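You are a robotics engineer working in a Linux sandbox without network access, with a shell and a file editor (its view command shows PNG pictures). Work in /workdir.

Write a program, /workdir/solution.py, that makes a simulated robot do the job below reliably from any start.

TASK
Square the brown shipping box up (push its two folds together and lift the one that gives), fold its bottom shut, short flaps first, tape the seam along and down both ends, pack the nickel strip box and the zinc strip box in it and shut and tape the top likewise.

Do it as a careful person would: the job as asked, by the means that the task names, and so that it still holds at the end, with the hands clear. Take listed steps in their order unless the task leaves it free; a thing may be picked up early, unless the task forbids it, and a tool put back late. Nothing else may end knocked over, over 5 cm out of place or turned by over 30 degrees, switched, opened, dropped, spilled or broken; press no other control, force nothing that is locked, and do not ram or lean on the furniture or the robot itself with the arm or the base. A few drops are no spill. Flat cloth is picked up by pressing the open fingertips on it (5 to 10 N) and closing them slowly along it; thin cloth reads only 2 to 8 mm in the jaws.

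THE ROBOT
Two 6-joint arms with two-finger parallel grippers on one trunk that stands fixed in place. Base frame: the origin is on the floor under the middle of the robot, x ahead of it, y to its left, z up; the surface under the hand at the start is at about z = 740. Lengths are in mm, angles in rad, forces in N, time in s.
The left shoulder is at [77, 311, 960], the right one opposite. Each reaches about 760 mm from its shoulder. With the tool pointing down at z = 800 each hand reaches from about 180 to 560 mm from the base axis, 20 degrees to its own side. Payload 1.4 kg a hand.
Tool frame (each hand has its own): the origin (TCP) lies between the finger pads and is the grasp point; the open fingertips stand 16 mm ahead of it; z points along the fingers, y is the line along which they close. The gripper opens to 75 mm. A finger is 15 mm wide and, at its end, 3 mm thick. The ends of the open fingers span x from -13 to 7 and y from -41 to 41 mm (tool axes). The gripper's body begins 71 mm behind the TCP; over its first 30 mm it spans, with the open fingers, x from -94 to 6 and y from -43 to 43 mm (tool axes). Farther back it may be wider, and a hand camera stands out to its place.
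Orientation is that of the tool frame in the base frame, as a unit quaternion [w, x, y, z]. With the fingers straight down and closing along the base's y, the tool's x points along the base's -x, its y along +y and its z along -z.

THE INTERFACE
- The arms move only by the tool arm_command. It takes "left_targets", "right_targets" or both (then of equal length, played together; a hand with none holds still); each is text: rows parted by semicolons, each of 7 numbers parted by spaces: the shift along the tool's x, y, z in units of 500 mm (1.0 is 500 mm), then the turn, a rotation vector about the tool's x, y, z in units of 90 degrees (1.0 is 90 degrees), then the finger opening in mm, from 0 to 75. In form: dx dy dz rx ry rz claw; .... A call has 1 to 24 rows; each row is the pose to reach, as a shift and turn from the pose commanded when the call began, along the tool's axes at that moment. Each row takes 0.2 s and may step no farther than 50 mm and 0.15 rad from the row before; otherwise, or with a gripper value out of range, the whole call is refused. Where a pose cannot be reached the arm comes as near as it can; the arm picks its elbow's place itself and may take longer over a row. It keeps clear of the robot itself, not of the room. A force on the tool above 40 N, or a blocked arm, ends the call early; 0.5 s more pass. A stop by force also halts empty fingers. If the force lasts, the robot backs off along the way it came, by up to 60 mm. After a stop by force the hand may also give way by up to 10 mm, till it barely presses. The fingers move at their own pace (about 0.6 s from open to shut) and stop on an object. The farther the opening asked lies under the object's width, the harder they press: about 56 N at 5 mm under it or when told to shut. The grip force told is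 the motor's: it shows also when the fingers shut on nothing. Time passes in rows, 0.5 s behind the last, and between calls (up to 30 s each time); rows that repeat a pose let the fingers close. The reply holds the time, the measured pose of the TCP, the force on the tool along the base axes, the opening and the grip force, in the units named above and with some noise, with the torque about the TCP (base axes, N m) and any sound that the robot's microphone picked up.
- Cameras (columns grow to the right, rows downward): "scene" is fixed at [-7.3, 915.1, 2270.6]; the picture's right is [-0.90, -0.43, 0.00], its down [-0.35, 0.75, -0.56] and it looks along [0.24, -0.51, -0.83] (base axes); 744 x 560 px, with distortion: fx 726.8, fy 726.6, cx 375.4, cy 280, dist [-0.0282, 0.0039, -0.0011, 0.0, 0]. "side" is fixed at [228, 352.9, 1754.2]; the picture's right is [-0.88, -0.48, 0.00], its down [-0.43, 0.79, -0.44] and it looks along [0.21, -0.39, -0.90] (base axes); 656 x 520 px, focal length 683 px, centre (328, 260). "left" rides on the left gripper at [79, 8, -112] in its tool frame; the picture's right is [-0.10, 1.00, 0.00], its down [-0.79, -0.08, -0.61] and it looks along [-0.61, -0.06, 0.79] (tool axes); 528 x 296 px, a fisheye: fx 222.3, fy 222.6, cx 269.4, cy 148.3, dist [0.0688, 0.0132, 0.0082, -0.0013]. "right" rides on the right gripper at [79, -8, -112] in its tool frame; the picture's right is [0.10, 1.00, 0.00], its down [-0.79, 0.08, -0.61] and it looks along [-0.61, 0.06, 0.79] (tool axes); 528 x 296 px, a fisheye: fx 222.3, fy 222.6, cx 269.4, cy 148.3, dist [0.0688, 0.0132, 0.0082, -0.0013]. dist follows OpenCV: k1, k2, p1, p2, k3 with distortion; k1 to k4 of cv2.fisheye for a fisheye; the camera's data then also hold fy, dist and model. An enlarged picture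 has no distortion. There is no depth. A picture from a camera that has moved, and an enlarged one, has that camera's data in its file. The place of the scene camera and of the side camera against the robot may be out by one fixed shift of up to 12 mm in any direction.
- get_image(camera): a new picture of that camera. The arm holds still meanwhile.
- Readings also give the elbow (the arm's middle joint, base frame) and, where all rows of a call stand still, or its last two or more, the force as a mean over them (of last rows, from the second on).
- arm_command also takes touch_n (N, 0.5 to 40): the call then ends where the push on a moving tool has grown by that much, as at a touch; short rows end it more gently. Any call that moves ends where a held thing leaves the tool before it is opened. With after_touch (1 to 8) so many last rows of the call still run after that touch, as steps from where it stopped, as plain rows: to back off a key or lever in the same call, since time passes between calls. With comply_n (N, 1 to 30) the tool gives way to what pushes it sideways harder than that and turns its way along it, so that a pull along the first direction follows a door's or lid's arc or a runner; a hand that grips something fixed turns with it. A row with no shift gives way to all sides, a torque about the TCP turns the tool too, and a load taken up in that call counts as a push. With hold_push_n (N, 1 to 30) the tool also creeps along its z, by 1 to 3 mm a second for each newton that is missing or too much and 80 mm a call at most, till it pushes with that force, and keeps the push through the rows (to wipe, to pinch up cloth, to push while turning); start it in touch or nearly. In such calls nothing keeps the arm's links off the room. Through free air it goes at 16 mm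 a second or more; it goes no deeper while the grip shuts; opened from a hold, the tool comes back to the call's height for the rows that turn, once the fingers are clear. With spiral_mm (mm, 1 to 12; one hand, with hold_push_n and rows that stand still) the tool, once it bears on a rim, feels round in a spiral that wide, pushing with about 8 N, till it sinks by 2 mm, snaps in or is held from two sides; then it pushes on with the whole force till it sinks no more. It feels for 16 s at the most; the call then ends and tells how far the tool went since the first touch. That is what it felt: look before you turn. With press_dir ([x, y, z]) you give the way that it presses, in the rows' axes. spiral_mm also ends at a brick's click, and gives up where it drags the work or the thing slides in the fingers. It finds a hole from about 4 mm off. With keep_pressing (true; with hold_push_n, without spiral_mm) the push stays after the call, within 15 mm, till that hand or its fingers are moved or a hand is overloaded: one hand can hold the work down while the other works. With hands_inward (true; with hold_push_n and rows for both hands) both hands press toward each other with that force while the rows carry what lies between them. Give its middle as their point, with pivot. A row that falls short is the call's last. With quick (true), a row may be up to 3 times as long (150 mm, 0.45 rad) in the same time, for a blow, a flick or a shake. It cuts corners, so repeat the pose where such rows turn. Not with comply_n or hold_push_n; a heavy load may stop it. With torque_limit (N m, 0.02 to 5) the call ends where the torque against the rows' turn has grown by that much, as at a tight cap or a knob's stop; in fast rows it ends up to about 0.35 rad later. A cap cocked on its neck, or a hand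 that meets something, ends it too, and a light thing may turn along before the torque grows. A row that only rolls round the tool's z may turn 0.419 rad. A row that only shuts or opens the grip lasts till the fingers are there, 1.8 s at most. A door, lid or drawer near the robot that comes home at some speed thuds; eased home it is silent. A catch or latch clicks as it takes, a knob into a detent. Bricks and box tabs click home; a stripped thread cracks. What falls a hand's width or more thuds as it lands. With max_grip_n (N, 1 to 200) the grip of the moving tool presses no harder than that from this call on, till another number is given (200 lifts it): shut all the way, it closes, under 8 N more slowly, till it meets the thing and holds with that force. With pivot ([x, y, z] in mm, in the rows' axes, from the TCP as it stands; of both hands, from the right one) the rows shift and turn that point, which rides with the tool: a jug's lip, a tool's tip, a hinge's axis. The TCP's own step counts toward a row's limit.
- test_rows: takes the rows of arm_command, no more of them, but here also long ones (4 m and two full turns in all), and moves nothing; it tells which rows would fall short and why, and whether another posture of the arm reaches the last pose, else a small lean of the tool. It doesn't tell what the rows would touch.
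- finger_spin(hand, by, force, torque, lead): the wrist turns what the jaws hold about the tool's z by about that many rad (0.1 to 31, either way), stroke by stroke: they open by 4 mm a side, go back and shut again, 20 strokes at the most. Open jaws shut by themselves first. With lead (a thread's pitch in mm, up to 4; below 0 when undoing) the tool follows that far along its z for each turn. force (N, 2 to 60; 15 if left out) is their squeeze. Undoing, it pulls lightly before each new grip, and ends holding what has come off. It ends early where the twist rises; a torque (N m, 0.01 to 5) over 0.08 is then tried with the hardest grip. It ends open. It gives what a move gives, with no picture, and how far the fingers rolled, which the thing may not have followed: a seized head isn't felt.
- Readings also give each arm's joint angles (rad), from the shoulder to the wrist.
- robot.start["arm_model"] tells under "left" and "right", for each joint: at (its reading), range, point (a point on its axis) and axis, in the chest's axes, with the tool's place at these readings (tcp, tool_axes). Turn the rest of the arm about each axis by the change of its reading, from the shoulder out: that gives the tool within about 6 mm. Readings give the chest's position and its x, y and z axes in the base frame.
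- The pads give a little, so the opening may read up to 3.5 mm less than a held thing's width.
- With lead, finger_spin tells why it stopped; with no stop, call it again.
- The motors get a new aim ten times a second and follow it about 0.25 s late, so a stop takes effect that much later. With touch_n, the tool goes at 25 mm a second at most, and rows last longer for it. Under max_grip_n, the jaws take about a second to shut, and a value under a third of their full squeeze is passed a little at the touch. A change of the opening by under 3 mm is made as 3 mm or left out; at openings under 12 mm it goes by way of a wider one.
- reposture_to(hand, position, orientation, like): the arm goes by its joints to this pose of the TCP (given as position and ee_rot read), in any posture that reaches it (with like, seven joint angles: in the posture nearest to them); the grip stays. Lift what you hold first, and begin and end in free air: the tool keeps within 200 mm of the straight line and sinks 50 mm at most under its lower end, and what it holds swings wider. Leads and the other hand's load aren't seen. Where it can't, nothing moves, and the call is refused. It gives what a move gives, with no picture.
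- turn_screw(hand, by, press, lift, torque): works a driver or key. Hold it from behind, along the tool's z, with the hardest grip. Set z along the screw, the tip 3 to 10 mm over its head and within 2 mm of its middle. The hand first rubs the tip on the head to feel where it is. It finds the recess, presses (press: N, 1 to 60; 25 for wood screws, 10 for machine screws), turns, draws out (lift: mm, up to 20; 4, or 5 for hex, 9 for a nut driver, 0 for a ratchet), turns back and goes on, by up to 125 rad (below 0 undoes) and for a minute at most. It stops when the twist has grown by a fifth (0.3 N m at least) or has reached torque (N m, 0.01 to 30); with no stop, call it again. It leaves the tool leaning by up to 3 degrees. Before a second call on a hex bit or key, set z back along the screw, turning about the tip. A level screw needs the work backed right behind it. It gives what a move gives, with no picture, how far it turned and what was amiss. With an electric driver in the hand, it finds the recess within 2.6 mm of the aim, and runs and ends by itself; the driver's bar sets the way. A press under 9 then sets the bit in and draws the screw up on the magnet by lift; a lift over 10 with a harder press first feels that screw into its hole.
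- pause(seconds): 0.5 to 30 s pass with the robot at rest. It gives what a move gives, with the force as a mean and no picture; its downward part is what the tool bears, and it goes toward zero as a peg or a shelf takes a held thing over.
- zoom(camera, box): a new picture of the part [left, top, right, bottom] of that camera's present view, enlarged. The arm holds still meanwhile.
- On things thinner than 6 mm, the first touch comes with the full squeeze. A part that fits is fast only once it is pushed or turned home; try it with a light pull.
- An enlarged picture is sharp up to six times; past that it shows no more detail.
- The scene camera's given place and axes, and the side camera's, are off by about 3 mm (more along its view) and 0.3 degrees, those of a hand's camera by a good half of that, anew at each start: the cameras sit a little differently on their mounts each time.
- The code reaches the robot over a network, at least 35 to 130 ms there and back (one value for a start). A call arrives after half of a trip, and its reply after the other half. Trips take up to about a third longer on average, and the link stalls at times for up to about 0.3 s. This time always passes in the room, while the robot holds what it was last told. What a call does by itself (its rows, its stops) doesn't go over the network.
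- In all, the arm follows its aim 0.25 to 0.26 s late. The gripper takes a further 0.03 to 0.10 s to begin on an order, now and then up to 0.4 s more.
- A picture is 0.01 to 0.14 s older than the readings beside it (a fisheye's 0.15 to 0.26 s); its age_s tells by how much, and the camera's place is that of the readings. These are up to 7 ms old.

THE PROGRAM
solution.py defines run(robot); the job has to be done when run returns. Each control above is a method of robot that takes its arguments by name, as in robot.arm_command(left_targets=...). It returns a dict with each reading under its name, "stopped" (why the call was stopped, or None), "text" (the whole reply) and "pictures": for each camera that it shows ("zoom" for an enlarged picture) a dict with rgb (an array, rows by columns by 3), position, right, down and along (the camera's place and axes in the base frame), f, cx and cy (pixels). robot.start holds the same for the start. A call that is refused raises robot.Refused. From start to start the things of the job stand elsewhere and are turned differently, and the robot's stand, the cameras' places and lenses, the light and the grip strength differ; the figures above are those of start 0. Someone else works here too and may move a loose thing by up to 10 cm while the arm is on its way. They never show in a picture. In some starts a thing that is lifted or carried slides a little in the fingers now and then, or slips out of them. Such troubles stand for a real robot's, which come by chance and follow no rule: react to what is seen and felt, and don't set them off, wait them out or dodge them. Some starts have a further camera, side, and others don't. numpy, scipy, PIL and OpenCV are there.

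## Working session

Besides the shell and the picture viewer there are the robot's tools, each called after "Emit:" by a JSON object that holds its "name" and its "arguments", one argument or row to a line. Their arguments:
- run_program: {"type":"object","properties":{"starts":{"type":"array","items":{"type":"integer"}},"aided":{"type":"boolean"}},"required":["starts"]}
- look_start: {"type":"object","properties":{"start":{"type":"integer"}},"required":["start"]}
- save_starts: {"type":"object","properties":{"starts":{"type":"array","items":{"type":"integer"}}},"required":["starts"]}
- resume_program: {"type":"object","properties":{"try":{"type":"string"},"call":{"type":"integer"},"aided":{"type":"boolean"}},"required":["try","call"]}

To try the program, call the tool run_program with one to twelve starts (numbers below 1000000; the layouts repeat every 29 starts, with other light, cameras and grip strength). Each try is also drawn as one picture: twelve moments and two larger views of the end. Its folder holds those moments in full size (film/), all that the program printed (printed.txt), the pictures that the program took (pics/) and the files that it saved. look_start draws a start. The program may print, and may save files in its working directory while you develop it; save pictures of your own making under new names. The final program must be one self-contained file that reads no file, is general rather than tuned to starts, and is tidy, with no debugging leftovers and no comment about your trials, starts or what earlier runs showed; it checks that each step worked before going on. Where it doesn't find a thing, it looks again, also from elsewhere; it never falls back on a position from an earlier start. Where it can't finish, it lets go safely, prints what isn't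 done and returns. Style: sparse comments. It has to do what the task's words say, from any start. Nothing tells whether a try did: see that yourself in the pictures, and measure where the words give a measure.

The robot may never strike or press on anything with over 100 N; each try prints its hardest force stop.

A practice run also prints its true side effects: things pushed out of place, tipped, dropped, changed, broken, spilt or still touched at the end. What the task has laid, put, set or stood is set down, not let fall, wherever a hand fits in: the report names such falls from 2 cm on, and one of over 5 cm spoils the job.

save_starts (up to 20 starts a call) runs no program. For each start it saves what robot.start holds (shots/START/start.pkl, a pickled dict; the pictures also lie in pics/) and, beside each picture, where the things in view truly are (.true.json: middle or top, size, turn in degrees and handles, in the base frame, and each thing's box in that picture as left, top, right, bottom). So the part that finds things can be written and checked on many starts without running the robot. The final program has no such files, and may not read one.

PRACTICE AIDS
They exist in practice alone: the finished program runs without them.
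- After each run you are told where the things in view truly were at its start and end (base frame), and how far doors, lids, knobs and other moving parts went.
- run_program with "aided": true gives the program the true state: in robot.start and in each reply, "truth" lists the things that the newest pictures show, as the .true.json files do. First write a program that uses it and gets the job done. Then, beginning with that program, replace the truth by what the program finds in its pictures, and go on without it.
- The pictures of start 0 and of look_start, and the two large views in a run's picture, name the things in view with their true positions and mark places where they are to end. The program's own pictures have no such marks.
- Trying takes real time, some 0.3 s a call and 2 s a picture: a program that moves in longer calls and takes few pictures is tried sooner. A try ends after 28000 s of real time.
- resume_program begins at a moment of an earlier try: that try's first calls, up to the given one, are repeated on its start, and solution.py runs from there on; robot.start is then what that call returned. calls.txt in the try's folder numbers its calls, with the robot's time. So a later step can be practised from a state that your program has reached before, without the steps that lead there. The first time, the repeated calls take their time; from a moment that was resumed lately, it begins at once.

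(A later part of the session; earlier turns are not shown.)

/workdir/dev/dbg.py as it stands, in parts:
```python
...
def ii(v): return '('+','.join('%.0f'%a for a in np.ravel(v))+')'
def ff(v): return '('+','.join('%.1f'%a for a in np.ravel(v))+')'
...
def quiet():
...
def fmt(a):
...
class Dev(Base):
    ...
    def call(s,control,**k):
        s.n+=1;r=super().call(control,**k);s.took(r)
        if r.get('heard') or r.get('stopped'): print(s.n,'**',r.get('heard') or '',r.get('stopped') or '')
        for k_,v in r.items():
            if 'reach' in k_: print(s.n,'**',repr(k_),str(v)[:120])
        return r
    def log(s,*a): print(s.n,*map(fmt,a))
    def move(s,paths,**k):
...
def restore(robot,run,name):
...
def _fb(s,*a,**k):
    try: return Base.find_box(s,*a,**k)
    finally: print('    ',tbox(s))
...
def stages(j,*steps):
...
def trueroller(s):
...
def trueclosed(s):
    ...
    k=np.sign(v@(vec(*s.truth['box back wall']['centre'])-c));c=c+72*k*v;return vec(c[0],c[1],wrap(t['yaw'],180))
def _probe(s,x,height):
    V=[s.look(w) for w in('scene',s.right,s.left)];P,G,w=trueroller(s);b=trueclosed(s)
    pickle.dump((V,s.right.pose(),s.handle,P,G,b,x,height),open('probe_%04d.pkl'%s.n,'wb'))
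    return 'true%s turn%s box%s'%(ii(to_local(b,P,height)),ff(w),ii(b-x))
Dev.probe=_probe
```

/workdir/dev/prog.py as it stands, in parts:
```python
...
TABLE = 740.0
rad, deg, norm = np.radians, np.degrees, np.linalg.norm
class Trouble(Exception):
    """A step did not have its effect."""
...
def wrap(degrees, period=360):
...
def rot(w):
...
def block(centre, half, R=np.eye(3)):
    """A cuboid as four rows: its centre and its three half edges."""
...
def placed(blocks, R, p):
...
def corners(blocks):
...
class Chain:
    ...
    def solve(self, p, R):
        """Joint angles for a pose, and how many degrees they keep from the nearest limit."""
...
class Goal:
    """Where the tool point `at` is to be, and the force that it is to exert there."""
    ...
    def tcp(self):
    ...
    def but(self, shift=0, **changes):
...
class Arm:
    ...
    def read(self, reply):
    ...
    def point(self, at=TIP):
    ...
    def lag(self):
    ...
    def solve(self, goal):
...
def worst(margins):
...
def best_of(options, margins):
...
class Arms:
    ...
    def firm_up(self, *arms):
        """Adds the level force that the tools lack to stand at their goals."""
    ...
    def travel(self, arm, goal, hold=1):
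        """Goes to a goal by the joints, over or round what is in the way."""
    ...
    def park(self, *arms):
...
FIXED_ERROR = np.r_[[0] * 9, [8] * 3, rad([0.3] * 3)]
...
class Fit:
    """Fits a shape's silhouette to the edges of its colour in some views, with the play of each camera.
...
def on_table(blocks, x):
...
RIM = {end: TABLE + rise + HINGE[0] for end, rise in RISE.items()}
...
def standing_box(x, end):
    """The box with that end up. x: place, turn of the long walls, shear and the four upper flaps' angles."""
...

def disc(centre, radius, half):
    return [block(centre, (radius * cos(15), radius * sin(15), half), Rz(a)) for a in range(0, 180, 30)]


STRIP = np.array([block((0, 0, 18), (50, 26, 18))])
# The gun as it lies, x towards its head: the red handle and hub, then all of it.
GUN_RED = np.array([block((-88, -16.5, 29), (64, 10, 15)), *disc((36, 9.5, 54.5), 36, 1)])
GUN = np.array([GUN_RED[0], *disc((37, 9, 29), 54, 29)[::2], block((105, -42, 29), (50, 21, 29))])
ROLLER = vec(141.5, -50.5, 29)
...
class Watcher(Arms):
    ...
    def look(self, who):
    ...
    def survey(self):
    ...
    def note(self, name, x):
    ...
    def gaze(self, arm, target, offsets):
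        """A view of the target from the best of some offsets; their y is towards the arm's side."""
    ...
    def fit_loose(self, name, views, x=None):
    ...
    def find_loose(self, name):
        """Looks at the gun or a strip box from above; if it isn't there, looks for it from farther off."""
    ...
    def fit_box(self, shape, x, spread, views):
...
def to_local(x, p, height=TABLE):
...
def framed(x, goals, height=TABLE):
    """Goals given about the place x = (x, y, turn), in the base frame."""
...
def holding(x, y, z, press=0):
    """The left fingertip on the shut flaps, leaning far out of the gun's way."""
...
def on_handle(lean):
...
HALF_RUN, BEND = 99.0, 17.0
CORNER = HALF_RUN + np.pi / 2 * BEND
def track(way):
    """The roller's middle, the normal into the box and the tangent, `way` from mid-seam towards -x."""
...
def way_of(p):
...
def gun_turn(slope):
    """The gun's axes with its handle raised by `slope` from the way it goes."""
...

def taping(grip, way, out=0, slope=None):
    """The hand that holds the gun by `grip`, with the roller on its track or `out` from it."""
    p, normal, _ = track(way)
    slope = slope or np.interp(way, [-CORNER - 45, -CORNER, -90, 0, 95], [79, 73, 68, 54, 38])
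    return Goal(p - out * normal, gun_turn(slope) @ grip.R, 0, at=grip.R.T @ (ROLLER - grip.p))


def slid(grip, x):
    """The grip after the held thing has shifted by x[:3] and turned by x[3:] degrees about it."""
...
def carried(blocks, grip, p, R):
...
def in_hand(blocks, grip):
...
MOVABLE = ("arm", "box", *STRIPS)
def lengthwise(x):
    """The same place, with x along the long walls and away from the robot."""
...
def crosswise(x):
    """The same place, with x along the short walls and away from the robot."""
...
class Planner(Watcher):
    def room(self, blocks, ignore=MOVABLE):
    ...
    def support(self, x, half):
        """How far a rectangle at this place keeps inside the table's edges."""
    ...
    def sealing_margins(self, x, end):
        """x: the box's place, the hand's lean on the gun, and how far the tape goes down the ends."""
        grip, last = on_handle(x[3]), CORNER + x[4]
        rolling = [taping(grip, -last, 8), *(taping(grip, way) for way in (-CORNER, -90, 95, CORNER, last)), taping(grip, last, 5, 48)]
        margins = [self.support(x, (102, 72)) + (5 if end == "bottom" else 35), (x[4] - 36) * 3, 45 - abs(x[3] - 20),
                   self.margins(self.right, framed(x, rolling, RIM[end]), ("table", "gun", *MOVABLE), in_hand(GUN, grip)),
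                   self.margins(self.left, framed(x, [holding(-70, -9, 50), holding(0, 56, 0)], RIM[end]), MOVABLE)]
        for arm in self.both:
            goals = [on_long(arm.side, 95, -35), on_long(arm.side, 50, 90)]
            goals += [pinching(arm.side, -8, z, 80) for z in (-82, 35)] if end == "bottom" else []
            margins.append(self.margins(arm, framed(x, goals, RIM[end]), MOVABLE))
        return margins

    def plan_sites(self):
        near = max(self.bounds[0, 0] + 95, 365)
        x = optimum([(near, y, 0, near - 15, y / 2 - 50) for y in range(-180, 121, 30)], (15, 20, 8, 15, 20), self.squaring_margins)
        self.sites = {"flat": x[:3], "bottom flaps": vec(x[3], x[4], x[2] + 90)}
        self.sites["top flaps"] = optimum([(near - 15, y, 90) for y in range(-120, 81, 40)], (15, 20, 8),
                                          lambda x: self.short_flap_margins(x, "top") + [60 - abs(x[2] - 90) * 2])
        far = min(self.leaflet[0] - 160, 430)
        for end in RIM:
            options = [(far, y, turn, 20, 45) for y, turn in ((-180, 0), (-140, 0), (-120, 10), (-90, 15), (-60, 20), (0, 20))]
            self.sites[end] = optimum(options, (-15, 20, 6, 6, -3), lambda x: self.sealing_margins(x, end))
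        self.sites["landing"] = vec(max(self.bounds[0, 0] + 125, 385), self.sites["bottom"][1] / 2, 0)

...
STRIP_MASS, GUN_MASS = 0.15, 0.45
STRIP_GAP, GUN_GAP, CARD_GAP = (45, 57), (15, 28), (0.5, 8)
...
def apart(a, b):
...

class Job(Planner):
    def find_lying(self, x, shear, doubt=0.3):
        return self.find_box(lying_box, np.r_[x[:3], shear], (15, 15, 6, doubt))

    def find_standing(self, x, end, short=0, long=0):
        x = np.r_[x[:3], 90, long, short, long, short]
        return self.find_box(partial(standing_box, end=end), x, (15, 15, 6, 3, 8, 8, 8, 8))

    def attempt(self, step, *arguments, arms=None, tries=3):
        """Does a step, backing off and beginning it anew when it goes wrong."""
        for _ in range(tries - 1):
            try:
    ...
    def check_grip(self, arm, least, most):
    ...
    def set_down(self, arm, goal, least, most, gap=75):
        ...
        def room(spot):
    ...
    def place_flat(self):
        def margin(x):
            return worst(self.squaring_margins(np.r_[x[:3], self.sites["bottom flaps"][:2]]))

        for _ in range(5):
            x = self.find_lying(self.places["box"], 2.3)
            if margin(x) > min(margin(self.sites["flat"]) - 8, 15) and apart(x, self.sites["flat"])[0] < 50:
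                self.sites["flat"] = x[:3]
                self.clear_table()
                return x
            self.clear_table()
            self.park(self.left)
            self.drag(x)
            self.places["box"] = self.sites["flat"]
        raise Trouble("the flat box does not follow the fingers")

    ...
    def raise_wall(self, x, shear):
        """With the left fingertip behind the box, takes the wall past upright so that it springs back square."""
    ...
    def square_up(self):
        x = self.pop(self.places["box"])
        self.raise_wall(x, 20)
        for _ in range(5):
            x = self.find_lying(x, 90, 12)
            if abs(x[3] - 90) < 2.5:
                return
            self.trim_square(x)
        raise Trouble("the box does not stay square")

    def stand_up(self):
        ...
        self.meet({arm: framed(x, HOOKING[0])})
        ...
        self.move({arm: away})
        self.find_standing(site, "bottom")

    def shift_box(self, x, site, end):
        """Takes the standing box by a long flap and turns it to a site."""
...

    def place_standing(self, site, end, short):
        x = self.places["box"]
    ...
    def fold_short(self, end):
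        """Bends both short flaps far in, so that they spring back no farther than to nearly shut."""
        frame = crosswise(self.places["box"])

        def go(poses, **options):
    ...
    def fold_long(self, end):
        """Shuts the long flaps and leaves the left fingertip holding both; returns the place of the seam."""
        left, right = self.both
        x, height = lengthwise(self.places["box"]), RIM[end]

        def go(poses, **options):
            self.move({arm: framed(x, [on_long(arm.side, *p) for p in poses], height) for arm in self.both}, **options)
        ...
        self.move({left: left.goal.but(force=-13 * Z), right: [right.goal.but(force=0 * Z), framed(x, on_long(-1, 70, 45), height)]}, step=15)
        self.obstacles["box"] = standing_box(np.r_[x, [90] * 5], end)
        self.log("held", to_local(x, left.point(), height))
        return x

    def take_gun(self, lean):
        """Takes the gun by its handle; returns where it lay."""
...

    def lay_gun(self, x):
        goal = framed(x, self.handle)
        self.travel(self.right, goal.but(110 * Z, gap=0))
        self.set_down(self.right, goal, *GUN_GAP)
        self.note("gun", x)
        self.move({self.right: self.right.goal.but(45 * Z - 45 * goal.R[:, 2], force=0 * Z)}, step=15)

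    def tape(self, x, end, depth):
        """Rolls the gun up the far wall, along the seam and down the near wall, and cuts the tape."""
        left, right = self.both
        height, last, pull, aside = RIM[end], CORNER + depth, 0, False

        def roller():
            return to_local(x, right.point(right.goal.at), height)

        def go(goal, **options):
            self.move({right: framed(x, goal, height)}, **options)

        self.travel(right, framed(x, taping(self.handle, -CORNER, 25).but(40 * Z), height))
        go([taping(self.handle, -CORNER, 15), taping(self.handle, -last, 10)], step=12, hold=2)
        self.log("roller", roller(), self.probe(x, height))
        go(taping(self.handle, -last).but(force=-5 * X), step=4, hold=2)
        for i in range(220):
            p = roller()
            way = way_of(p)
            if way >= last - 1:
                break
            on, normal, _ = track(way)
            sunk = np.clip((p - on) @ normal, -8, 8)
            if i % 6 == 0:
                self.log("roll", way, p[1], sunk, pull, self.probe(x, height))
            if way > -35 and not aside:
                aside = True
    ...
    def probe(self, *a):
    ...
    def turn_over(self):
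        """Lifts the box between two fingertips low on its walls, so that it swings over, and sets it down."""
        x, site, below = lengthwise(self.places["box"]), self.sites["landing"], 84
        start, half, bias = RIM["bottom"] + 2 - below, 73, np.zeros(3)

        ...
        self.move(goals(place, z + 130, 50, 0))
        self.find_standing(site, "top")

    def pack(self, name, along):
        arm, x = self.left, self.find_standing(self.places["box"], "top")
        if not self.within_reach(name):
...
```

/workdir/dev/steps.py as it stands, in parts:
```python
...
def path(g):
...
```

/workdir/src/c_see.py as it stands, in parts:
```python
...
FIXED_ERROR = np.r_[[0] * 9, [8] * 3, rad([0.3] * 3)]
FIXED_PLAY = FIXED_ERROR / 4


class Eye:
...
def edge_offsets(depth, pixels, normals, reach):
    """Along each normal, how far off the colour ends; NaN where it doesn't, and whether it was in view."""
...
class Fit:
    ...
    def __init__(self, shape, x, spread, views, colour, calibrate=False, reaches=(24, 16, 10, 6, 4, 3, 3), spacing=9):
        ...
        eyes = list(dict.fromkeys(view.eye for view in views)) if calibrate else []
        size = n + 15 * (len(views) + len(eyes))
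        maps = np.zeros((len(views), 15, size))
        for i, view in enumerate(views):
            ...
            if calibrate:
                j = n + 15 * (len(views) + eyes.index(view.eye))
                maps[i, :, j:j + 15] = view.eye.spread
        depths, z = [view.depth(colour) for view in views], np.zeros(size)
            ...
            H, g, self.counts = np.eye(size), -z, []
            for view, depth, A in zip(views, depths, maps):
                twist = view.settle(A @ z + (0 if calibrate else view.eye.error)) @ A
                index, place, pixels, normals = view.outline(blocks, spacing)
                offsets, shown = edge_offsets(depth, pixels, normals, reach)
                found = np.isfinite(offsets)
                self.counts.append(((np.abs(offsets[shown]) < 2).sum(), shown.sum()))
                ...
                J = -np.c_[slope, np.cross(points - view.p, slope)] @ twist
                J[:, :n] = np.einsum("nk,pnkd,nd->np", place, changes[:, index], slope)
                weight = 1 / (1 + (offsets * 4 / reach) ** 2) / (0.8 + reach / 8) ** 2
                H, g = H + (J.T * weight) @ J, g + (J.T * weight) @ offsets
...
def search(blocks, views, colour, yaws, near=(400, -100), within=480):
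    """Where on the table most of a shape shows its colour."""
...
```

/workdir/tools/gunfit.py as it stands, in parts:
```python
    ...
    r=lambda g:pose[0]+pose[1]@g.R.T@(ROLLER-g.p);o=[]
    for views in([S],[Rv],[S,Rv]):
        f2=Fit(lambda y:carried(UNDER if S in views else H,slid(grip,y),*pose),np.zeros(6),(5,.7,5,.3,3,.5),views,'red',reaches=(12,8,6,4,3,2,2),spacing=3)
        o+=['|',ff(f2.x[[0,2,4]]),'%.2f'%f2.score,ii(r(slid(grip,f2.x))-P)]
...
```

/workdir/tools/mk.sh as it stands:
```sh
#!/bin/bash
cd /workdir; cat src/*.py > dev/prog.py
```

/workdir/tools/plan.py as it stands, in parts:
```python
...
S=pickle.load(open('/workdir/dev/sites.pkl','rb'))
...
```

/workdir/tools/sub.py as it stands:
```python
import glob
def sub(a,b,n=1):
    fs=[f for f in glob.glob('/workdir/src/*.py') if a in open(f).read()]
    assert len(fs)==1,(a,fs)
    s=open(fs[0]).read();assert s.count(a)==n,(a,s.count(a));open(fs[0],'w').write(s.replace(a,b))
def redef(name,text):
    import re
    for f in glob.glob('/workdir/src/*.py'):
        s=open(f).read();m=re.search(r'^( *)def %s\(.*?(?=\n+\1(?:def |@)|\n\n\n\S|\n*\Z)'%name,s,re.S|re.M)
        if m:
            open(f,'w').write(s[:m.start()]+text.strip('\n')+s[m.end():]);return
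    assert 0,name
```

View /workdir/view/b.png

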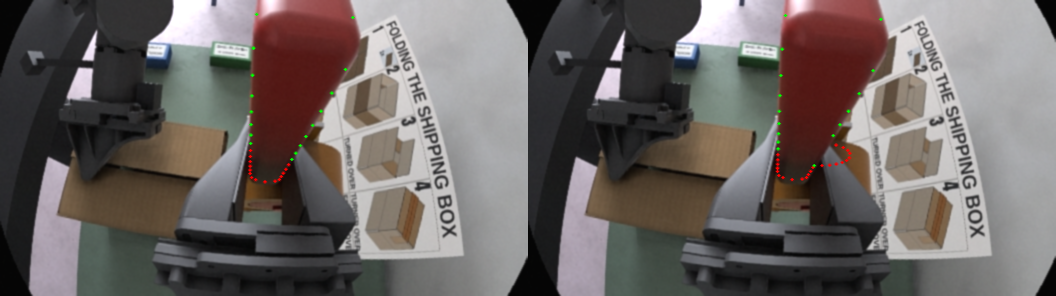

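```bash
cd /workdir && python3 - <<'E'
import sys;sys.path.insert(0,'tools')
from sub import *
sub('''        size = n + 15 * (len(views) + len(eyes))
''','''        size = n + 16 * len(views) + 15 * len(eyes)
''')
sub('''                j = n + 15 * (len(views) + eyes.index(view.eye))
''','''                j = n + 16 * len(views) + 15 * eyes.index(view.eye)
''')
sub('''            for view, depth, A in zip(views, depths, maps):
''','''            for bleed, (view, depth, A) in enumerate(zip(views, depths, maps), n + 15 * len(views)):
''')
sub('''                offsets, shown = edge_offsets(depth, pixels, normals, reach)
''','''                offsets, shown = edge_offsets(depth, pixels + normals * BLEED * z[bleed], normals, reach)
''')
sub('''                J[:, :n] = np.einsum("nk,pnkd,nd->np", place, changes[:, index], slope)
''','''                J[:, :n], J[:, bleed] = np.einsum("nk,pnkd,nd->np", place, changes[:, index], slope), BLEED
''')
sub('''FIXED_PLAY = FIXED_ERROR / 4
''','''FIXED_PLAY = FIXED_ERROR / 4
BLEED = 0.4  # px by which a colour may reach beyond its edge
''')
E
tools/mk.sh; sed -i 's/(5,.7,5,.3,3,.5)/(4,1.5,4,.5,3,.7)/; s/for views in(\[S\],\[Rv\],\[S,Rv\])/for views in([S],[Rv])/' tools/gunfit.py; python3 tools/gunfit.py 071_start3 13; cat tools/sites.py | head -30
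```

```text
0 read (5,1,1) | (-0.7,-2.2,-1.8) 0.60 (0,-2,2) | (-3.6,0.5,-0.3) 0.50 (3,-0,5)
1 read (-3,2,1) | (-2.1,-3.3,-1.5) 0.59 (-4,1,4) | (-4.0,0.4,-0.3) 0.51 (-4,1,5)
2 read (-3,3,-0) | (-0.6,-2.7,-1.8) 0.60 (-3,-0,1) | (-5.3,0.6,0.2) 0.51 (-3,3,5)
3 read (-3,5,2) | (-1.2,-3.1,-1.5) 0.68 (-3,3,3) | (-4.4,0.7,0.1) 0.53 (-3,4,6)
4 read (1,-1,2) | (0.5,-3.9,-1.7) 0.69 (0,-3,2) | (-3.7,0.5,-0.0) 0.50 (1,-3,6)
5 read (2,0,1) | (-0.7,-3.1,0.7) 0.71 (3,5,2) | (-3.7,1.1,-0.3) 0.52 (2,-2,4)
6 read (3,-0,1) | (0.8,-1.7,0.9) 0.69 (2,4,0) | (-3.6,1.2,-0.3) 0.53 (2,-3,5)
7 read (1,2,1) | (0.0,-0.1,0.8) 0.70 (1,5,1) | (-3.3,3.1,-2.1) 0.50 (-1,-9,4)
8 read (2,1,2) | (0.4,-0.2,1.4) 0.80 (1,7,1) | (-3.1,0.5,-0.3) 0.52 (2,-0,6)
9 read (2,1,2) | (-1.5,-2.2,0.6) 0.69 (0,6,2) | (-3.2,-0.3,0.2) 0.54 (2,2,6)
10 read (1,2,3) | (-1.9,-2.9,0.3) 0.75 (-1,6,3) | (-3.0,-0.2,0.2) 0.53 (1,3,7)
11 read (0,2,1) | (-2.1,-3.2,-0.1) 0.72 (-2,5,1) | (-3.6,-1.8,1.1) 0.60 (1,8,5)
12 read (-3,5,2) | (-5.3,-6.3,-0.2) 0.71 (-8,11,4) | (-1.1,2.6,-1.7) 0.42 (-8,-3,1)
import sys;sys.path.insert(0,'/workdir/tools')
from starts import *
S={}
for s in range(29):
    views,f=startviews(s);T=things(s);b,l=find_table(views*2,f.x)
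    t=T.get('box leaflet')
    if t: l=vec(*(vec(*t['centre'])-Rz(t['yaw']+90)@X*96)[:2],t['yaw']+90)
    P={k:vec(*T[n]['centre'][:2],T[n]['yaw']+o) for k,n,o in(('box','box',90),('gun','red tape gun',0),('nickel','nickel strip box',0),('zinc','zinc strip box',0)) if n in T}
    if 'gun' not in P: P['gun']=search(GUN_RED,views,'red',range(-12,13,6),(450,-450),200)
    S[s]=dict(bounds=b,leaflet=l,places=P);print(s,ii(b),ii(l),'*' if t else ' ',ii(P['box']),ii(P['gun']))
pickle.dump(S,open('/workdir/dev/sites.pkl','wb'))
```

```bash
cd /workdir && python3 - <<'E'
import sys;sys.path.insert(0,'tools')
from sub import *
sub('''# The gun as it lies, x towards its head: the red handle and hub, then all of it.
GUN_RED = np.array([block((-88, -16.5, 29), (64, 10, 15)), *disc((36, 9.5, 54.5), 36, 1)])
GUN = np.array([GUN_RED[0], *disc''','''# The gun as it lies, x towards its head: the red handle and hub from above and from below, then all of it.
HANDLE = block((-88, -16.5, 29), (64, 10, 15))
GUN_RED, GUN_UNDER = (np.array([HANDLE, *disc((36, 9.5, z), 36, 1)]) for z in (54.5, 4.5))
GUN = np.array([HANDLE, *disc''')
sub('''def taping(grip, way, out=0, slope=None):
    """The hand that holds the gun by `grip`, with the roller on its track or `out` from it."""
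    p, normal, _ = track(way)
    slope = slope or np.interp(way, [-CORNER - 45, -CORNER, -90, 0, 95], [79, 73, 68, 54, 38])
    return Goal(p - out * normal, gun_turn(slope) @ grip.R, 0, at=grip.R.T @ (ROLLER - grip.p))
''','''def taping(grip, way, out=0, steer=0, slope=None):
    """The hand that holds the gun by `grip`, with the roller on its track or `out` from it."""
    p, normal, _ = track(way)
    slope = slope or np.interp(way, [-CORNER - 45, -CORNER, -90, 0, 95], [79, 73, 68, 54, 38])
    return Goal(p - out * normal, rot(-normal * rad(steer)) @ gun_turn(slope) @ grip.R, 0, at=roller_in(grip))


def roller_in(grip):
    return grip.R.T @ (ROLLER - grip.p)
''')
sub('''        rolling = [taping(grip, -last, 8), *(taping(grip, way) for way in (-CORNER, -90, 95, CORNER, last)), taping(grip, last, 5, 48)]
''','''        rolling = [taping(grip, -last, 8), taping(grip, -CORNER), taping(grip, -90), taping(grip, last, 5, slope=48),
                   *(taping(grip, way, -5, steer) for way in (95, last) for steer in (-3, 3))]
''')
sub('''    def plan_sites(self):''','''    def gun_margins(self, x, lean):
        goal = framed(x, on_handle(lean))
        goals = [goal.but(shift) for shift in (0, -35 * goal.R[:, 2], -75 * goal.R[:, 2], 60 * Z, 120 * Z)]
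        return self.margins(self.right, goals, ("table", "gun", *MOVABLE))

    def plan_sites(self):''')
redef('find_box','''
    def find_box(self, shape, guesses, spread):
        """Looks at the box from both sides; if it isn't as expected, searches and looks again from higher up."""
        def best(views, guesses):
            return max((self.fit_box(shape, x, spread, views) for x in guesses), key=lambda fit: fit.good + fit.score)

        def searched(views, x):
            blocks = placed(shape(np.r_[0, 0, 0, x[3:]]), np.eye(3), -TABLE * Z)
            return np.r_[search(blocks, views, "card", x[2] + np.arange(-72, 73, 6), x[:2], 200), x[3:]]

        self.obstacles["box"] = shape(guesses[0])
        for height in (1120, 1170):
            target = corners(shape(guesses[0])).mean(0)
            offsets = [(dx, dy, height - target[2]) for dx in (-130, -190, -70) for dy in (190, 250)]
            views = [self.gaze(arm, target, offsets) for arm in self.both]
            self.park()
            views.append(self.look("scene"))
            fit = best(views, guesses)
            if not fit.good:
                guesses = [searched(views, x) for x in guesses]
                fit = best(views, guesses)
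            if fit.good:
                self.places["box"], self.obstacles["box"], self.box_shape = fit.x, fit.blocks, shape
                return fit.x
        raise Trouble("the box was not found as it should be")
''')
redef('find_lying','''
    def find_lying(self, *shears):
        return self.find_box(lying_box, [np.r_[self.places["box"][:3], shear] for shear in shears], (15, 15, 6, 0.3 if shears == (2.3,) else 8))
''')
redef('find_standing','''
    def find_standing(self, end, *flaps):
        """flaps: the likely pairs of angles of the short and the long flaps."""
        guesses = [np.r_[self.places["box"][:3], 90, long, short, long, short] for short, long in flaps or [(0, 0)]]
        return self.find_box(partial(standing_box, end=end), guesses, (15, 15, 6, 3, 8, 8, 8, 8))
''')
sub('x = self.find_lying(self.places["box"], 2.3)','x = self.find_lying(2.3)')
sub('''        self.raise_wall(x, 20)
        for _ in range(5):
            x = self.find_lying(x, 90, 12)
''','''        self.raise_wall(x, 20)
        self.places["box"] = x
        for _ in range(5):
            x = self.find_lying(90)
''')
sub('''        self.find_standing(site, "bottom")
''','''        self.places["box"] = site
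''')
redef('place_standing','''
    def place_standing(self, end, name, margins, *flaps):
        """Looks at the box, and moves it to the named site unless the work can be done where it stands."""
        site = self.sites[name]
        enough = min(worst(margins(site, end)) - 6, 14)
        for _ in range(4):
            x = self.find_standing(end, *flaps)
            margin = worst(margins(np.r_[x[:2], site[2] + wrap(x[2] - site[2], 180), site[3:]], end))
            self.log("place", name, site, margin, enough)
            if margin > enough and apart(x, site)[0] < 40 or np.less(apart(x, site), (5, 2)).all():
                return x
            self.shift_box(x, site, end)
            self.places["box"] = site
        raise Trouble("the box does not follow the hand")
''')
sub('''        frame = crosswise(self.places["box"])
''','''        frame = crosswise(self.place_standing(end, end + " flaps", self.short_flap_margins))
''')
sub('''        x, height = lengthwise(self.places["box"]), RIM[end]

''','''        x, height = lengthwise(self.place_standing(end, end, self.sealing_margins, (78, 0))), RIM[end]

''')
sub('''        self.obstacles["box"] = standing_box(np.r_[x, [90] * 5], end)
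        self.log("held", to_local(x, left.point(), height))
        return x
''','''        self.places["box"], self.obstacles["box"], self.box_shape = x, shut_box(x, end), partial(shut_box, end=end)
        self.log("held", to_local(x, left.point(), height))
''')
sub('''def disc(centre''','''def shut_box(x, end):
    return standing_box(np.r_[x, [90] * 5], end)


def disc(centre''')
redef('take_gun','''
    def grasp_gun(self, x, lean, lift):
        arm, grip = self.right, on_handle(lean)
        goal = framed(x, grip)
        self.travel(arm, goal.but(-75 * goal.R[:, 2]), hold=2)
        fit = self.fit_loose("gun", [self.look(arm), self.look("scene")], x)
        if not fit.good or norm(fit.x[:2] - x[:2]) > 12:
            raise Trouble("the gun has been moved")
        self.move({arm: framed(fit.x, grip)}, step=15, hold=2)
        self.log("at gun", arm.lag())
        self.grip(arm, 0)
        self.check_grip(arm, *GUN_GAP)
        self.gun_home = fit.x if self.gun_home is None else self.gun_home
        self.handle, self.places["gun"] = grip, fit.x
        arm.mass, arm.mass_at, arm.held = GUN_MASS, grip.R.T @ (ROLLER + (-110, 55, 0) - grip.p), in_hand(GUN, grip)
        del self.obstacles["gun"]
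        self.move({arm: arm.goal.but(lift * Z)}, step=15, hold=2)
        self.check_grip(arm, *GUN_GAP)

    def shift_gun(self, x, place):
        self.grasp_gun(x, best_of(range(-6, 31, 3), lambda lean: [self.gun_margins(p, lean) for p in (x, place)]), 20)
        self.lay_gun(place)

    def take_gun(self, lean):
        """Takes the gun by its handle, after laying it farther out if the hand has no room to lean."""
        def margins(place):
            return [self.gun_margins(place, lean), self.room(on_table(GUN, place), ("gun", "shelf")) + 10,
                    self.support(place, (60, 50)) + 20, 55 - norm(place - x) / 8]

        x = self.find_loose("gun")
        if self.gun_margins(x, lean).min() < 28:
            self.shift_gun(x, best_of([x + (dx, dy, 0) for dx in range(-100, 181, 20) for dy in (-40, 0, 40)], margins))
            x = self.find_loose("gun")
        self.grasp_gun(x, lean, 120)
''')
redef('lay_gun','''
    def lay_gun(self, x):
        arm, goal = self.right, framed(x, self.handle)
        if arm.goal.tcp[2] > TABLE + 100:
            self.travel(arm, goal.but(110 * Z, gap=0))
        self.set_down(arm, goal, *GUN_GAP)
        self.note("gun", x)
        self.move({arm: arm.goal.but(-70 * goal.R[:, 2], force=0 * Z)}, step=15)

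    def return_gun(self):
        for _ in range(3):
            x = self.find_loose("gun")
            if norm(x[:2] - self.gun_home[:2]) < 25 and abs(wrap(x[2] - self.gun_home[2])) < 12:
                return
            self.shift_gun(x, self.gun_home)
        raise Trouble("the gun is not back in its place")

    def watch_taping(self, grip):
        """Sees from the fixed camera where the box stands and how far the gun has slid in the grip."""
        view, pose = self.look("scene"), self.right.pose()
        view.play = 0 * view.play
        box = Fit(self.box_shape, self.places["box"], (5, 5, 1.2), [view], "card", reaches=(8, 6, 4, 3, 3))
        if box.score > 0.45 and box.matched > 30:
            self.places["box"] = box.x
        view.clear[:] = True
        gun = Fit(lambda x: carried(GUN_UNDER, slid(grip, x), *pose), np.zeros(6), (4, 1.5, 4, 0.5, 3, 0.7), [view], "red",
                  reaches=(12, 8, 6, 4, 3, 2, 2), spacing=3)
        moved = norm(roller_in(slid(grip, gun.x)) - roller_in(grip))
        if gun.score > 0.4:
            self.handle = slid(grip, gun.x * max(0, 1 - 4 / moved))
        self.seen = box.score, gun.score, gun.x[[0, 2, 4]], moved
''')
redef('tape','''
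    def tape(self, end, depth):
        """Rolls the gun up the far wall, along the seam and down the near wall, and cuts the tape."""
        left, right = self.both
        height, last, grip, pull, aside = RIM[end], CORNER + depth, self.handle, 0, False

        def roller():
            return to_local(self.places["box"], right.point(roller_in(self.handle)), height)

        def on_box(goals):
            return framed(self.places["box"], goals, height)

        def go(*goals, **options):
            self.move({right: on_box(goals)}, **options)

        self.travel(right, on_box(taping(grip, -CORNER, 25).but(40 * Z)), hold=2)
        self.watch_taping(grip)
        go(taping(self.handle, -CORNER, 15), taping(self.handle, -last, 10), step=12, hold=2)
        self.watch_taping(grip)
        self.firm_up(right)
        self.log("roller", roller(), self.probe(height))
        go(taping(self.handle, -last).but(force=-5 * X), step=4, hold=2)
        self.sounds = ""
        for i in range(200):
            if i % 8 == 7:
                self.watch_taping(grip)
            self.check_grip(right, *GUN_GAP)
            p = roller()
            way = way_of(p)
            on, normal, _ = track(way)
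            sunk = np.clip((p - on) @ normal, -8, 8)
            if i % 8 == 7:
                self.log("roll", way, p[1], sunk, pull, self.probe(height))
            if way >= last - 1 or "snap" in self.sounds:
                break
            if way > -35 and not aside:
                aside = True
                go(taping(self.handle, way, -sunk).but(force=-6 * Z))
                self.move({left: on_box([holding(-70, -9, 0), holding(-70, 0, 25), holding(-50, 56, 25), holding(0, 56, 15),
                                         holding(0, 56, 0, 12)])}, step=15)
            _, normal, tangent = track(way + 4)
            press = (2.5 if HALF_RUN - 2 < abs(way + 4) < CORNER + 4 else 5) - 0.6 * max(0, pull - 3)
            goals = [taping(self.handle, way + 4, -0.8 * sunk, share * np.clip(0.7 * p[1], -4, 4)) for share in (1, 0.5, 0)]
            goal = max(goals, key=lambda goal: min(right.solve(on_box(goal))[1], 8))
            go(goal.but(force=press * normal + pull * tangent), step=7, hold=0)
            pull = np.clip(pull + np.clip(0.12 * (way + 4 - way_of(roller())), -1, 0.5), -1, 6)
        for slope in range(40, 70, 4):
            if "snap" not in self.sounds:
                go(taping(self.handle, way, slope=slope).but(p=p, force=(3, 0, -1)))
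                self.log("cut", slope, roller(), self.sounds[-30:])
        go(taping(self.handle, way, 22, slope=48), step=8)
        go(taping(self.handle, CORNER, 25, slope=48).but(70 * Z), step=15)
        self.move({left: [left.goal.but(force=0 * Z), left.goal.but(50 * Z, force=0 * Z)]})
        if way < last - 12:
            raise Trouble("the tape does not reach down the near end")
''')
sub('''class Job(Planner):
''','''class Job(Planner):
    gun_home = None

''')
sub('''        x, site, below = lengthwise(self.places["box"]), self.sites["landing"], 84
''','''        x = lengthwise(self.find_box(partial(shut_box, end="bottom"), [self.places["box"]], (15, 15, 6)))
        site, below = self.sites["landing"], 84
''')
sub('''        self.find_standing(site, "top")
''','''        self.places["box"] = site
''')
sub('self.find_standing(self.places["box"], "top")','self.find_standing("top")')
s=open('dev/dbg.py').read()
a=s.index('def _probe');b=s.index('Dev.probe')
s=s[:a]+'''def _probe(s,height):
    P,G,w=trueroller(s);b=trueclosed(s);x=s.places['box']
    return 'true%s turn%s box%s seen%s'%(ii(to_local(b,P,height)),ff(w),ii(b-x),fmt(s.seen))
'''+s[b:]
s=s.replace("if r.get('heard') or r.get('stopped')","if r.get('heard') not in(None,'','rip') or r.get('stopped')")
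s+='''
def plan(j):
    j.survey();j.plan_sites();print({k:ii(v) for k,v in j.sites.items()})
def STEPS(j):
    def seal(e): return [('short '+e,lambda:j.fold_short(e)),('long '+e,lambda:j.fold_long(e)),('gun '+e,lambda:j.attempt(j.take_gun,j.sites[e][3],arms=[j.right])),('tape '+e,lambda:j.tape(e,j.sites[e][4])),('lay '+e,lambda:j.lay_gun(j.places['gun']))]
    return [('survey',lambda:plan(j)),('flat',lambda:j.attempt(j.place_flat)),('square',j.square_up),('stand',j.stand_up),*seal('bottom'),('over',j.turn_over),('nickel',lambda:j.attempt(j.pack,'nickel',33)),('zinc',lambda:j.attempt(j.pack,'zinc',-33)),*seal('top'),('home',j.return_gun),('park',j.park)]
def go(robot,run=None,after=None,until=None):
    quiet();j=restore(robot,run,after) if run else Dev(robot);S=STEPS(j);N=[n for n,_ in S]
    stages(j,*S[N.index(after)+1 if run else 0:N.index(until)+1 if until else None]);return j
'''
open('dev/dbg.py','w').write(s)
E
tools/mk.sh; cat > solution.py <<'E'
import sys;sys.path.insert(0,'/workdir/dev')
from dbg import *
def run(robot): go(robot)
E
python3 tools/plan.py 1 3 4 19 0 16
```

```text
1 (373,95,6) (310,-24) 21#7.5 | (350,-80,90) 55#3.5 | (384,-130,5,32,46) 23#6.0 | (390,-56,18,18,41) 9#3.0 | (-40,-60) 11s
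3 (386,-83,-9) (340,-89) 31#7.5 | (350,-80,90) 55#3.5 | (396,-160,-1,31,47) 24#6.0 | (440,-181,-0,22,42) 15#3.0 | (-30,-42) 11s
4 (382,43,3) (297,-38) 28#7.5 | (350,-80,90) 55#3.5 | (389,-143,2,31,46) 24#6.0 | (386,-113,19,48,42) 13#3.14 | (-12,-59) 11s
19 (362,24,-0) (287,-45) 21#0.0 | (350,-80,90) 55#3.5 | (373,-115,8,31,46) 20#3.8 | (365,-72,29,49,39) 5#3.15 | (14,-60) 11s
0 (407,-80,-10) (389,-125) 26#7.5 | (392,-101,88) 47#1.0 | (409,-189,-5,32,46) 23#6.0 | (440,-182,-0,22,42) 15#3.0 | (26,-31) 12s
16 (385,-156,-8) (338,-85) 32#7.5 | (350,-80,90) 55#3.5 | (396,-160,-1,31,47) 24#6.0 | (440,-182,-0,22,42) 15#3.0 | (-33,-22) 12s
```

Emit:
{"name": "run_program", "arguments": {
  "starts": [1,26],
  "aided": true
}}

```text
start 1: the program ran to its end; ended at 712 s after 481 calls; force stops 0; side effects: ct gun is still touched; picture: runs/072_start1/film.png
truly, at the start (base frame, mm): brown shipping box middle [293.0, -8.0, 742.0], turned -67.0 degrees; nickel strip box middle [236.0, 174.0, 758.0], turned -59.0 degrees; brown shipping box inside top [257.0, -24.0, 813.0], turned -67.0 degrees; zinc strip box middle [372.0, 180.0, 758.0], turned -52.0 degrees; brown shipping box left wall middle [282.0, 19.0, 748.0], turned to 2.0 degrees (shut 90.0, open 0.0); brown shipping box left bottom flap middle [210.0, -11.0, 748.0], turned to 0.0 degrees (shut 90.0, open 0.0); brown shipping box front bottom flap middle [219.0, -40.0, 742.0], turned to 0.0 degrees (shut 90.0, open 0.0); brown shipping box back wall middle [349.0, -137.0, 751.0], turned to 178.0 degrees (shut 90.0, open 0.0); brown shipping box back bottom flap middle [274.0, -169.0, 751.0], turned to 0.0 degrees (shut 90.0, open 0.0); brown shipping box left top flap middle [353.0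, 50.0, 748.0], turned to 0.0 degrees (shut 90.0, open 0.0); brown shipping box front top flap middle [368.0, 24.0, 742.0], turned to 0.0 degrees (shut 90.0, open 0.0); brown shipping box right wall middle [361.0, -165.0, 744.0], turned to 2.0 degrees (shut 90.0, open 0.0); brown shipping box right bottom flap middle [289.0, -195.0, 744.0], turned to -0.0 degrees (shut 90.0, open 0.0); brown shipping box back top flap middle [423.0, -105.0, 751.0], turned to 0.0 degrees (shut 90.0, open 0.0); brown shipping box right top flap middle [432.0, -134.0, 744.0], turned to -0.0 degrees (shut 90.0, open 0.0); red tape gun middle [375.0, -344.0, 769.0], turned 6.0 degrees
truly, at the end (base frame, mm): brown shipping box middle [370.0, -45.0, 856.0], turned -167.0 degrees; nickel strip box middle [229.0, 151.0, 758.0], turned -86.0 degrees; brown shipping box inside top [386.0, -115.0, 896.0], turned -167.0 degrees; zinc strip box middle [530.0, 223.0, 758.0], turned 90.0 degrees; brown shipping box front bottom flap middle [378.0, -80.0, 902.0], turned to 89.8 degrees (shut 90.0, open 0.0); red tape gun middle [251.0, -183.0, 1112.0], turned 3.0 degrees; brown shipping box right bottom flap middle [320.0, -132.0, 898.0], turned to 89.7 degrees (shut 90.0, open 0.0); brown shipping box left bottom flap middle [448.0, -100.0, 898.0], turned to 89.7 degrees (shut 90.0, open 0.0); brown shipping box back bottom flap middle [390.0, -151.0, 902.0], turned to 90.0 degrees (shut 90.0, open 0.0); brown shipping box right wall middle [285.0, -139.0, 856.0], turned to 88.1 degrees (shut 90.0, open 0.0); brown shipping box left wall middle [483.0, -93.0, 856.0], turned to 88.1 degrees (shut 90.0, open 0.0); brown shipping box back wall middle [398.0, -186.0, 856.0], turned to 91.9 degrees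 (shut 90.0, open 0.0); brown shipping box front top flap middle [370.0, -46.0, 775.0], turned to 1.2 degrees (shut 90.0, open 0.0); brown shipping box right top flap middle [285.0, -139.0, 779.0], turned to -0.0 degrees (shut 90.0, open 0.0); brown shipping box left top flap middle [483.0, -93.0, 779.0], turned to 0.2 degrees (shut 90.0, open 0.0); brown shipping box back top flap middle [398.0, -186.0, 775.0], turned to 0.0 degrees (shut 90.0, open 0.0)
truly, parts that move: brown shipping box left wall turns from 90 (shut) to 0 (open) degrees: 2 at the start, 2 to 135 on the way, 88.1 at the end; brown shipping box left bottom flap turns from 90 (shut) to 0 (open) degrees: 0 at the start, 0 to 141.7 on the way, 89.7 at the end; brown shipping box front bottom flap turns from 90 (shut) to 0 (open) degrees: 0 at the start, -0.8 to 90.3 on the way, 89.8 at the end; brown shipping box back wall turns from 90 (shut) to 0 (open) degrees: 178 at the start, 45 to 178 on the way, 91.9 at the end; brown shipping box back bottom flap turns from 90 (shut) to 0 (open) degrees: 0 at the start, -3.4 to 90.4 on the way, 90 at the end; brown shipping box left top flap turns from 90 (shut) to 0 (open) degrees: 0 at the start, 0 to 0.3 on the way, 0.2 at the end; brown shipping box front top flap turns from 90 (shut) to 0 (open) degrees: 0 at the start, -1.1 to 4.6 on the way, 1.2 at the end; brown shipping box right wall turns from 90 (shut) to 0 (open) degrees: 2 at the start, 2 to 135 on the way, 88.1 at the end

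start 26: the program ran to its end; ended at 641 s after 440 calls; force stops 0; side effects: ct gun is still touched; picture: runs/072_start26/film.png
truly, at the start (base frame, mm): brown shipping box middle [350.0, -105.0, 742.0], turned -90.0 degrees; nickel strip box middle [361.0, 136.0, 758.0], turned 115.0 degrees; brown shipping box inside top [310.0, -105.0, 813.0], turned -90.0 degrees; zinc strip box middle [473.0, 180.0, 758.0], turned 133.0 degrees; brown shipping box left bottom flap middle [273.0, -75.0, 748.0], turned to 0.0 degrees (shut 90.0, open 0.0); brown shipping box front bottom flap middle [269.0, -105.0, 742.0], turned to 0.0 degrees (shut 90.0, open 0.0); brown shipping box left wall middle [350.0, -75.0, 748.0], turned to 2.0 degrees (shut 90.0, open 0.0); brown shipping box back bottom flap middle [269.0, -245.0, 751.0], turned to 0.0 degrees (shut 90.0, open 0.0); brown shipping box back wall middle [350.0, -245.0, 751.0], turned to 178.0 degrees (shut 90.0, open 0.0); brown shipping box left top flap middle [427.0, -75.0, 748.0], turned to 0.0 degrees (shut 90.0, open 0.0); brown shipping box front top flap middle [431.0, -105.0, 742.0], turned to 0.0 degrees (shut 90.0, open 0.0); brown shipping box right bottom flap middle [273.0, -275.0, 744.0], turned to -0.0 degrees (shut 90.0, open 0.0); brown shipping box right wall middle [350.0, -275.0, 744.0], turned to 2.0 degrees (shut 90.0, open 0.0); brown shipping box back top flap middle [431.0, -245.0, 751.0], turned to 0.0 degrees (shut 90.0, open 0.0); brown shipping box right top flap middle [428.0, -275.0, 744.0], turned to -0.0 degrees (shut 90.0, open 0.0); red tape gun middle [389.0, -488.0, 769.0], turned 5.0 degrees
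truly, at the end (base frame, mm): brown shipping box middle [414.0, -87.0, 856.0], turned 179.0 degrees; nickel strip box middle [332.0, 172.0, 758.0], turned 94.0 degrees; brown shipping box inside top [413.0, -159.0, 896.0], turned 179.0 degrees; zinc strip box middle [556.0, 162.0, 758.0], turned -89.0 degrees; brown shipping box right bottom flap middle [345.0, -159.0, 898.0], turned to 90.0 degrees (shut 90.0, open 0.0); red tape gun middle [205.0, -154.0, 1119.0], turned -2.0 degrees; brown shipping box back bottom flap middle [408.0, -195.0, 902.0], turned to 90.3 degrees (shut 90.0, open 0.0); brown shipping box front bottom flap middle [413.0, -123.0, 902.0], turned to 89.5 degrees (shut 90.0, open 0.0); brown shipping box right wall middle [309.0, -158.0, 856.0], turned to 88.3 degrees (shut 90.0, open 0.0); brown shipping box back wall middle [407.0, -231.0, 856.0], turned to 91.7 degrees (shut 90.0, open 0.0); brown shipping box left bottom flap middle [477.0, -159.0, 898.0], turned to 90.0 degrees (shut 90.0, open 0.0); brown shipping box right top flap middle [309.0, -157.0, 779.0], turned to 0.0 degrees (shut 90.0, open 0.0); brown shipping box left wall middle [513.0, -161.0, 856.0], turned to 88.3 degrees (shut 90.0, open 0.0); brown shipping box back top flap middle [407.0, -231.0, 775.0], turned to -0.4 degrees (shut 90.0, open 0.0); brown shipping box front top flap middle [414.0, -89.0, 775.0], turned to 2.0 degrees (shut 90.0, open 0.0); brown shipping box left top flap middle [513.0, -161.0, 779.0], turned to 0.0 degrees (shut 90.0, open 0.0)
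truly, parts that move: brown shipping box left bottom flap turns from 90 (shut) to 0 (open) degrees: 0 at the start, 0 to 141.8 on the way, 90 at the end; brown shipping box front bottom flap turns from 90 (shut) to 0 (open) degrees: 0 at the start, -0.6 to 90.4 on the way, 89.5 at the end; brown shipping box left wall turns from 90 (shut) to 0 (open) degrees: 2 at the start, 2 to 135 on the way, 88.3 at the end; brown shipping box back bottom flap turns from 90 (shut) to 0 (open) degrees: 0 at the start, -2.1 to 90.4 on the way, 90.3 at the end; brown shipping box back wall turns from 90 (shut) to 0 (open) degrees: 178 at the start, 45 to 178 on the way, 91.7 at the end; brown shipping box left top flap turns from 90 (shut) to 0 (open) degrees: 0 at the start, 0 to 0 on the way, 0 at the end; brown shipping box front top flap turns from 90 (shut) to 0 (open) degrees: 0 at the start, 0 to 4.4 on the way, 2 at the end; brown shipping box right bottom flap turns from 90 (shut) to 0 (open) degrees: -0 at the start, -0 to 143.2 on the way, 90 at the end
```

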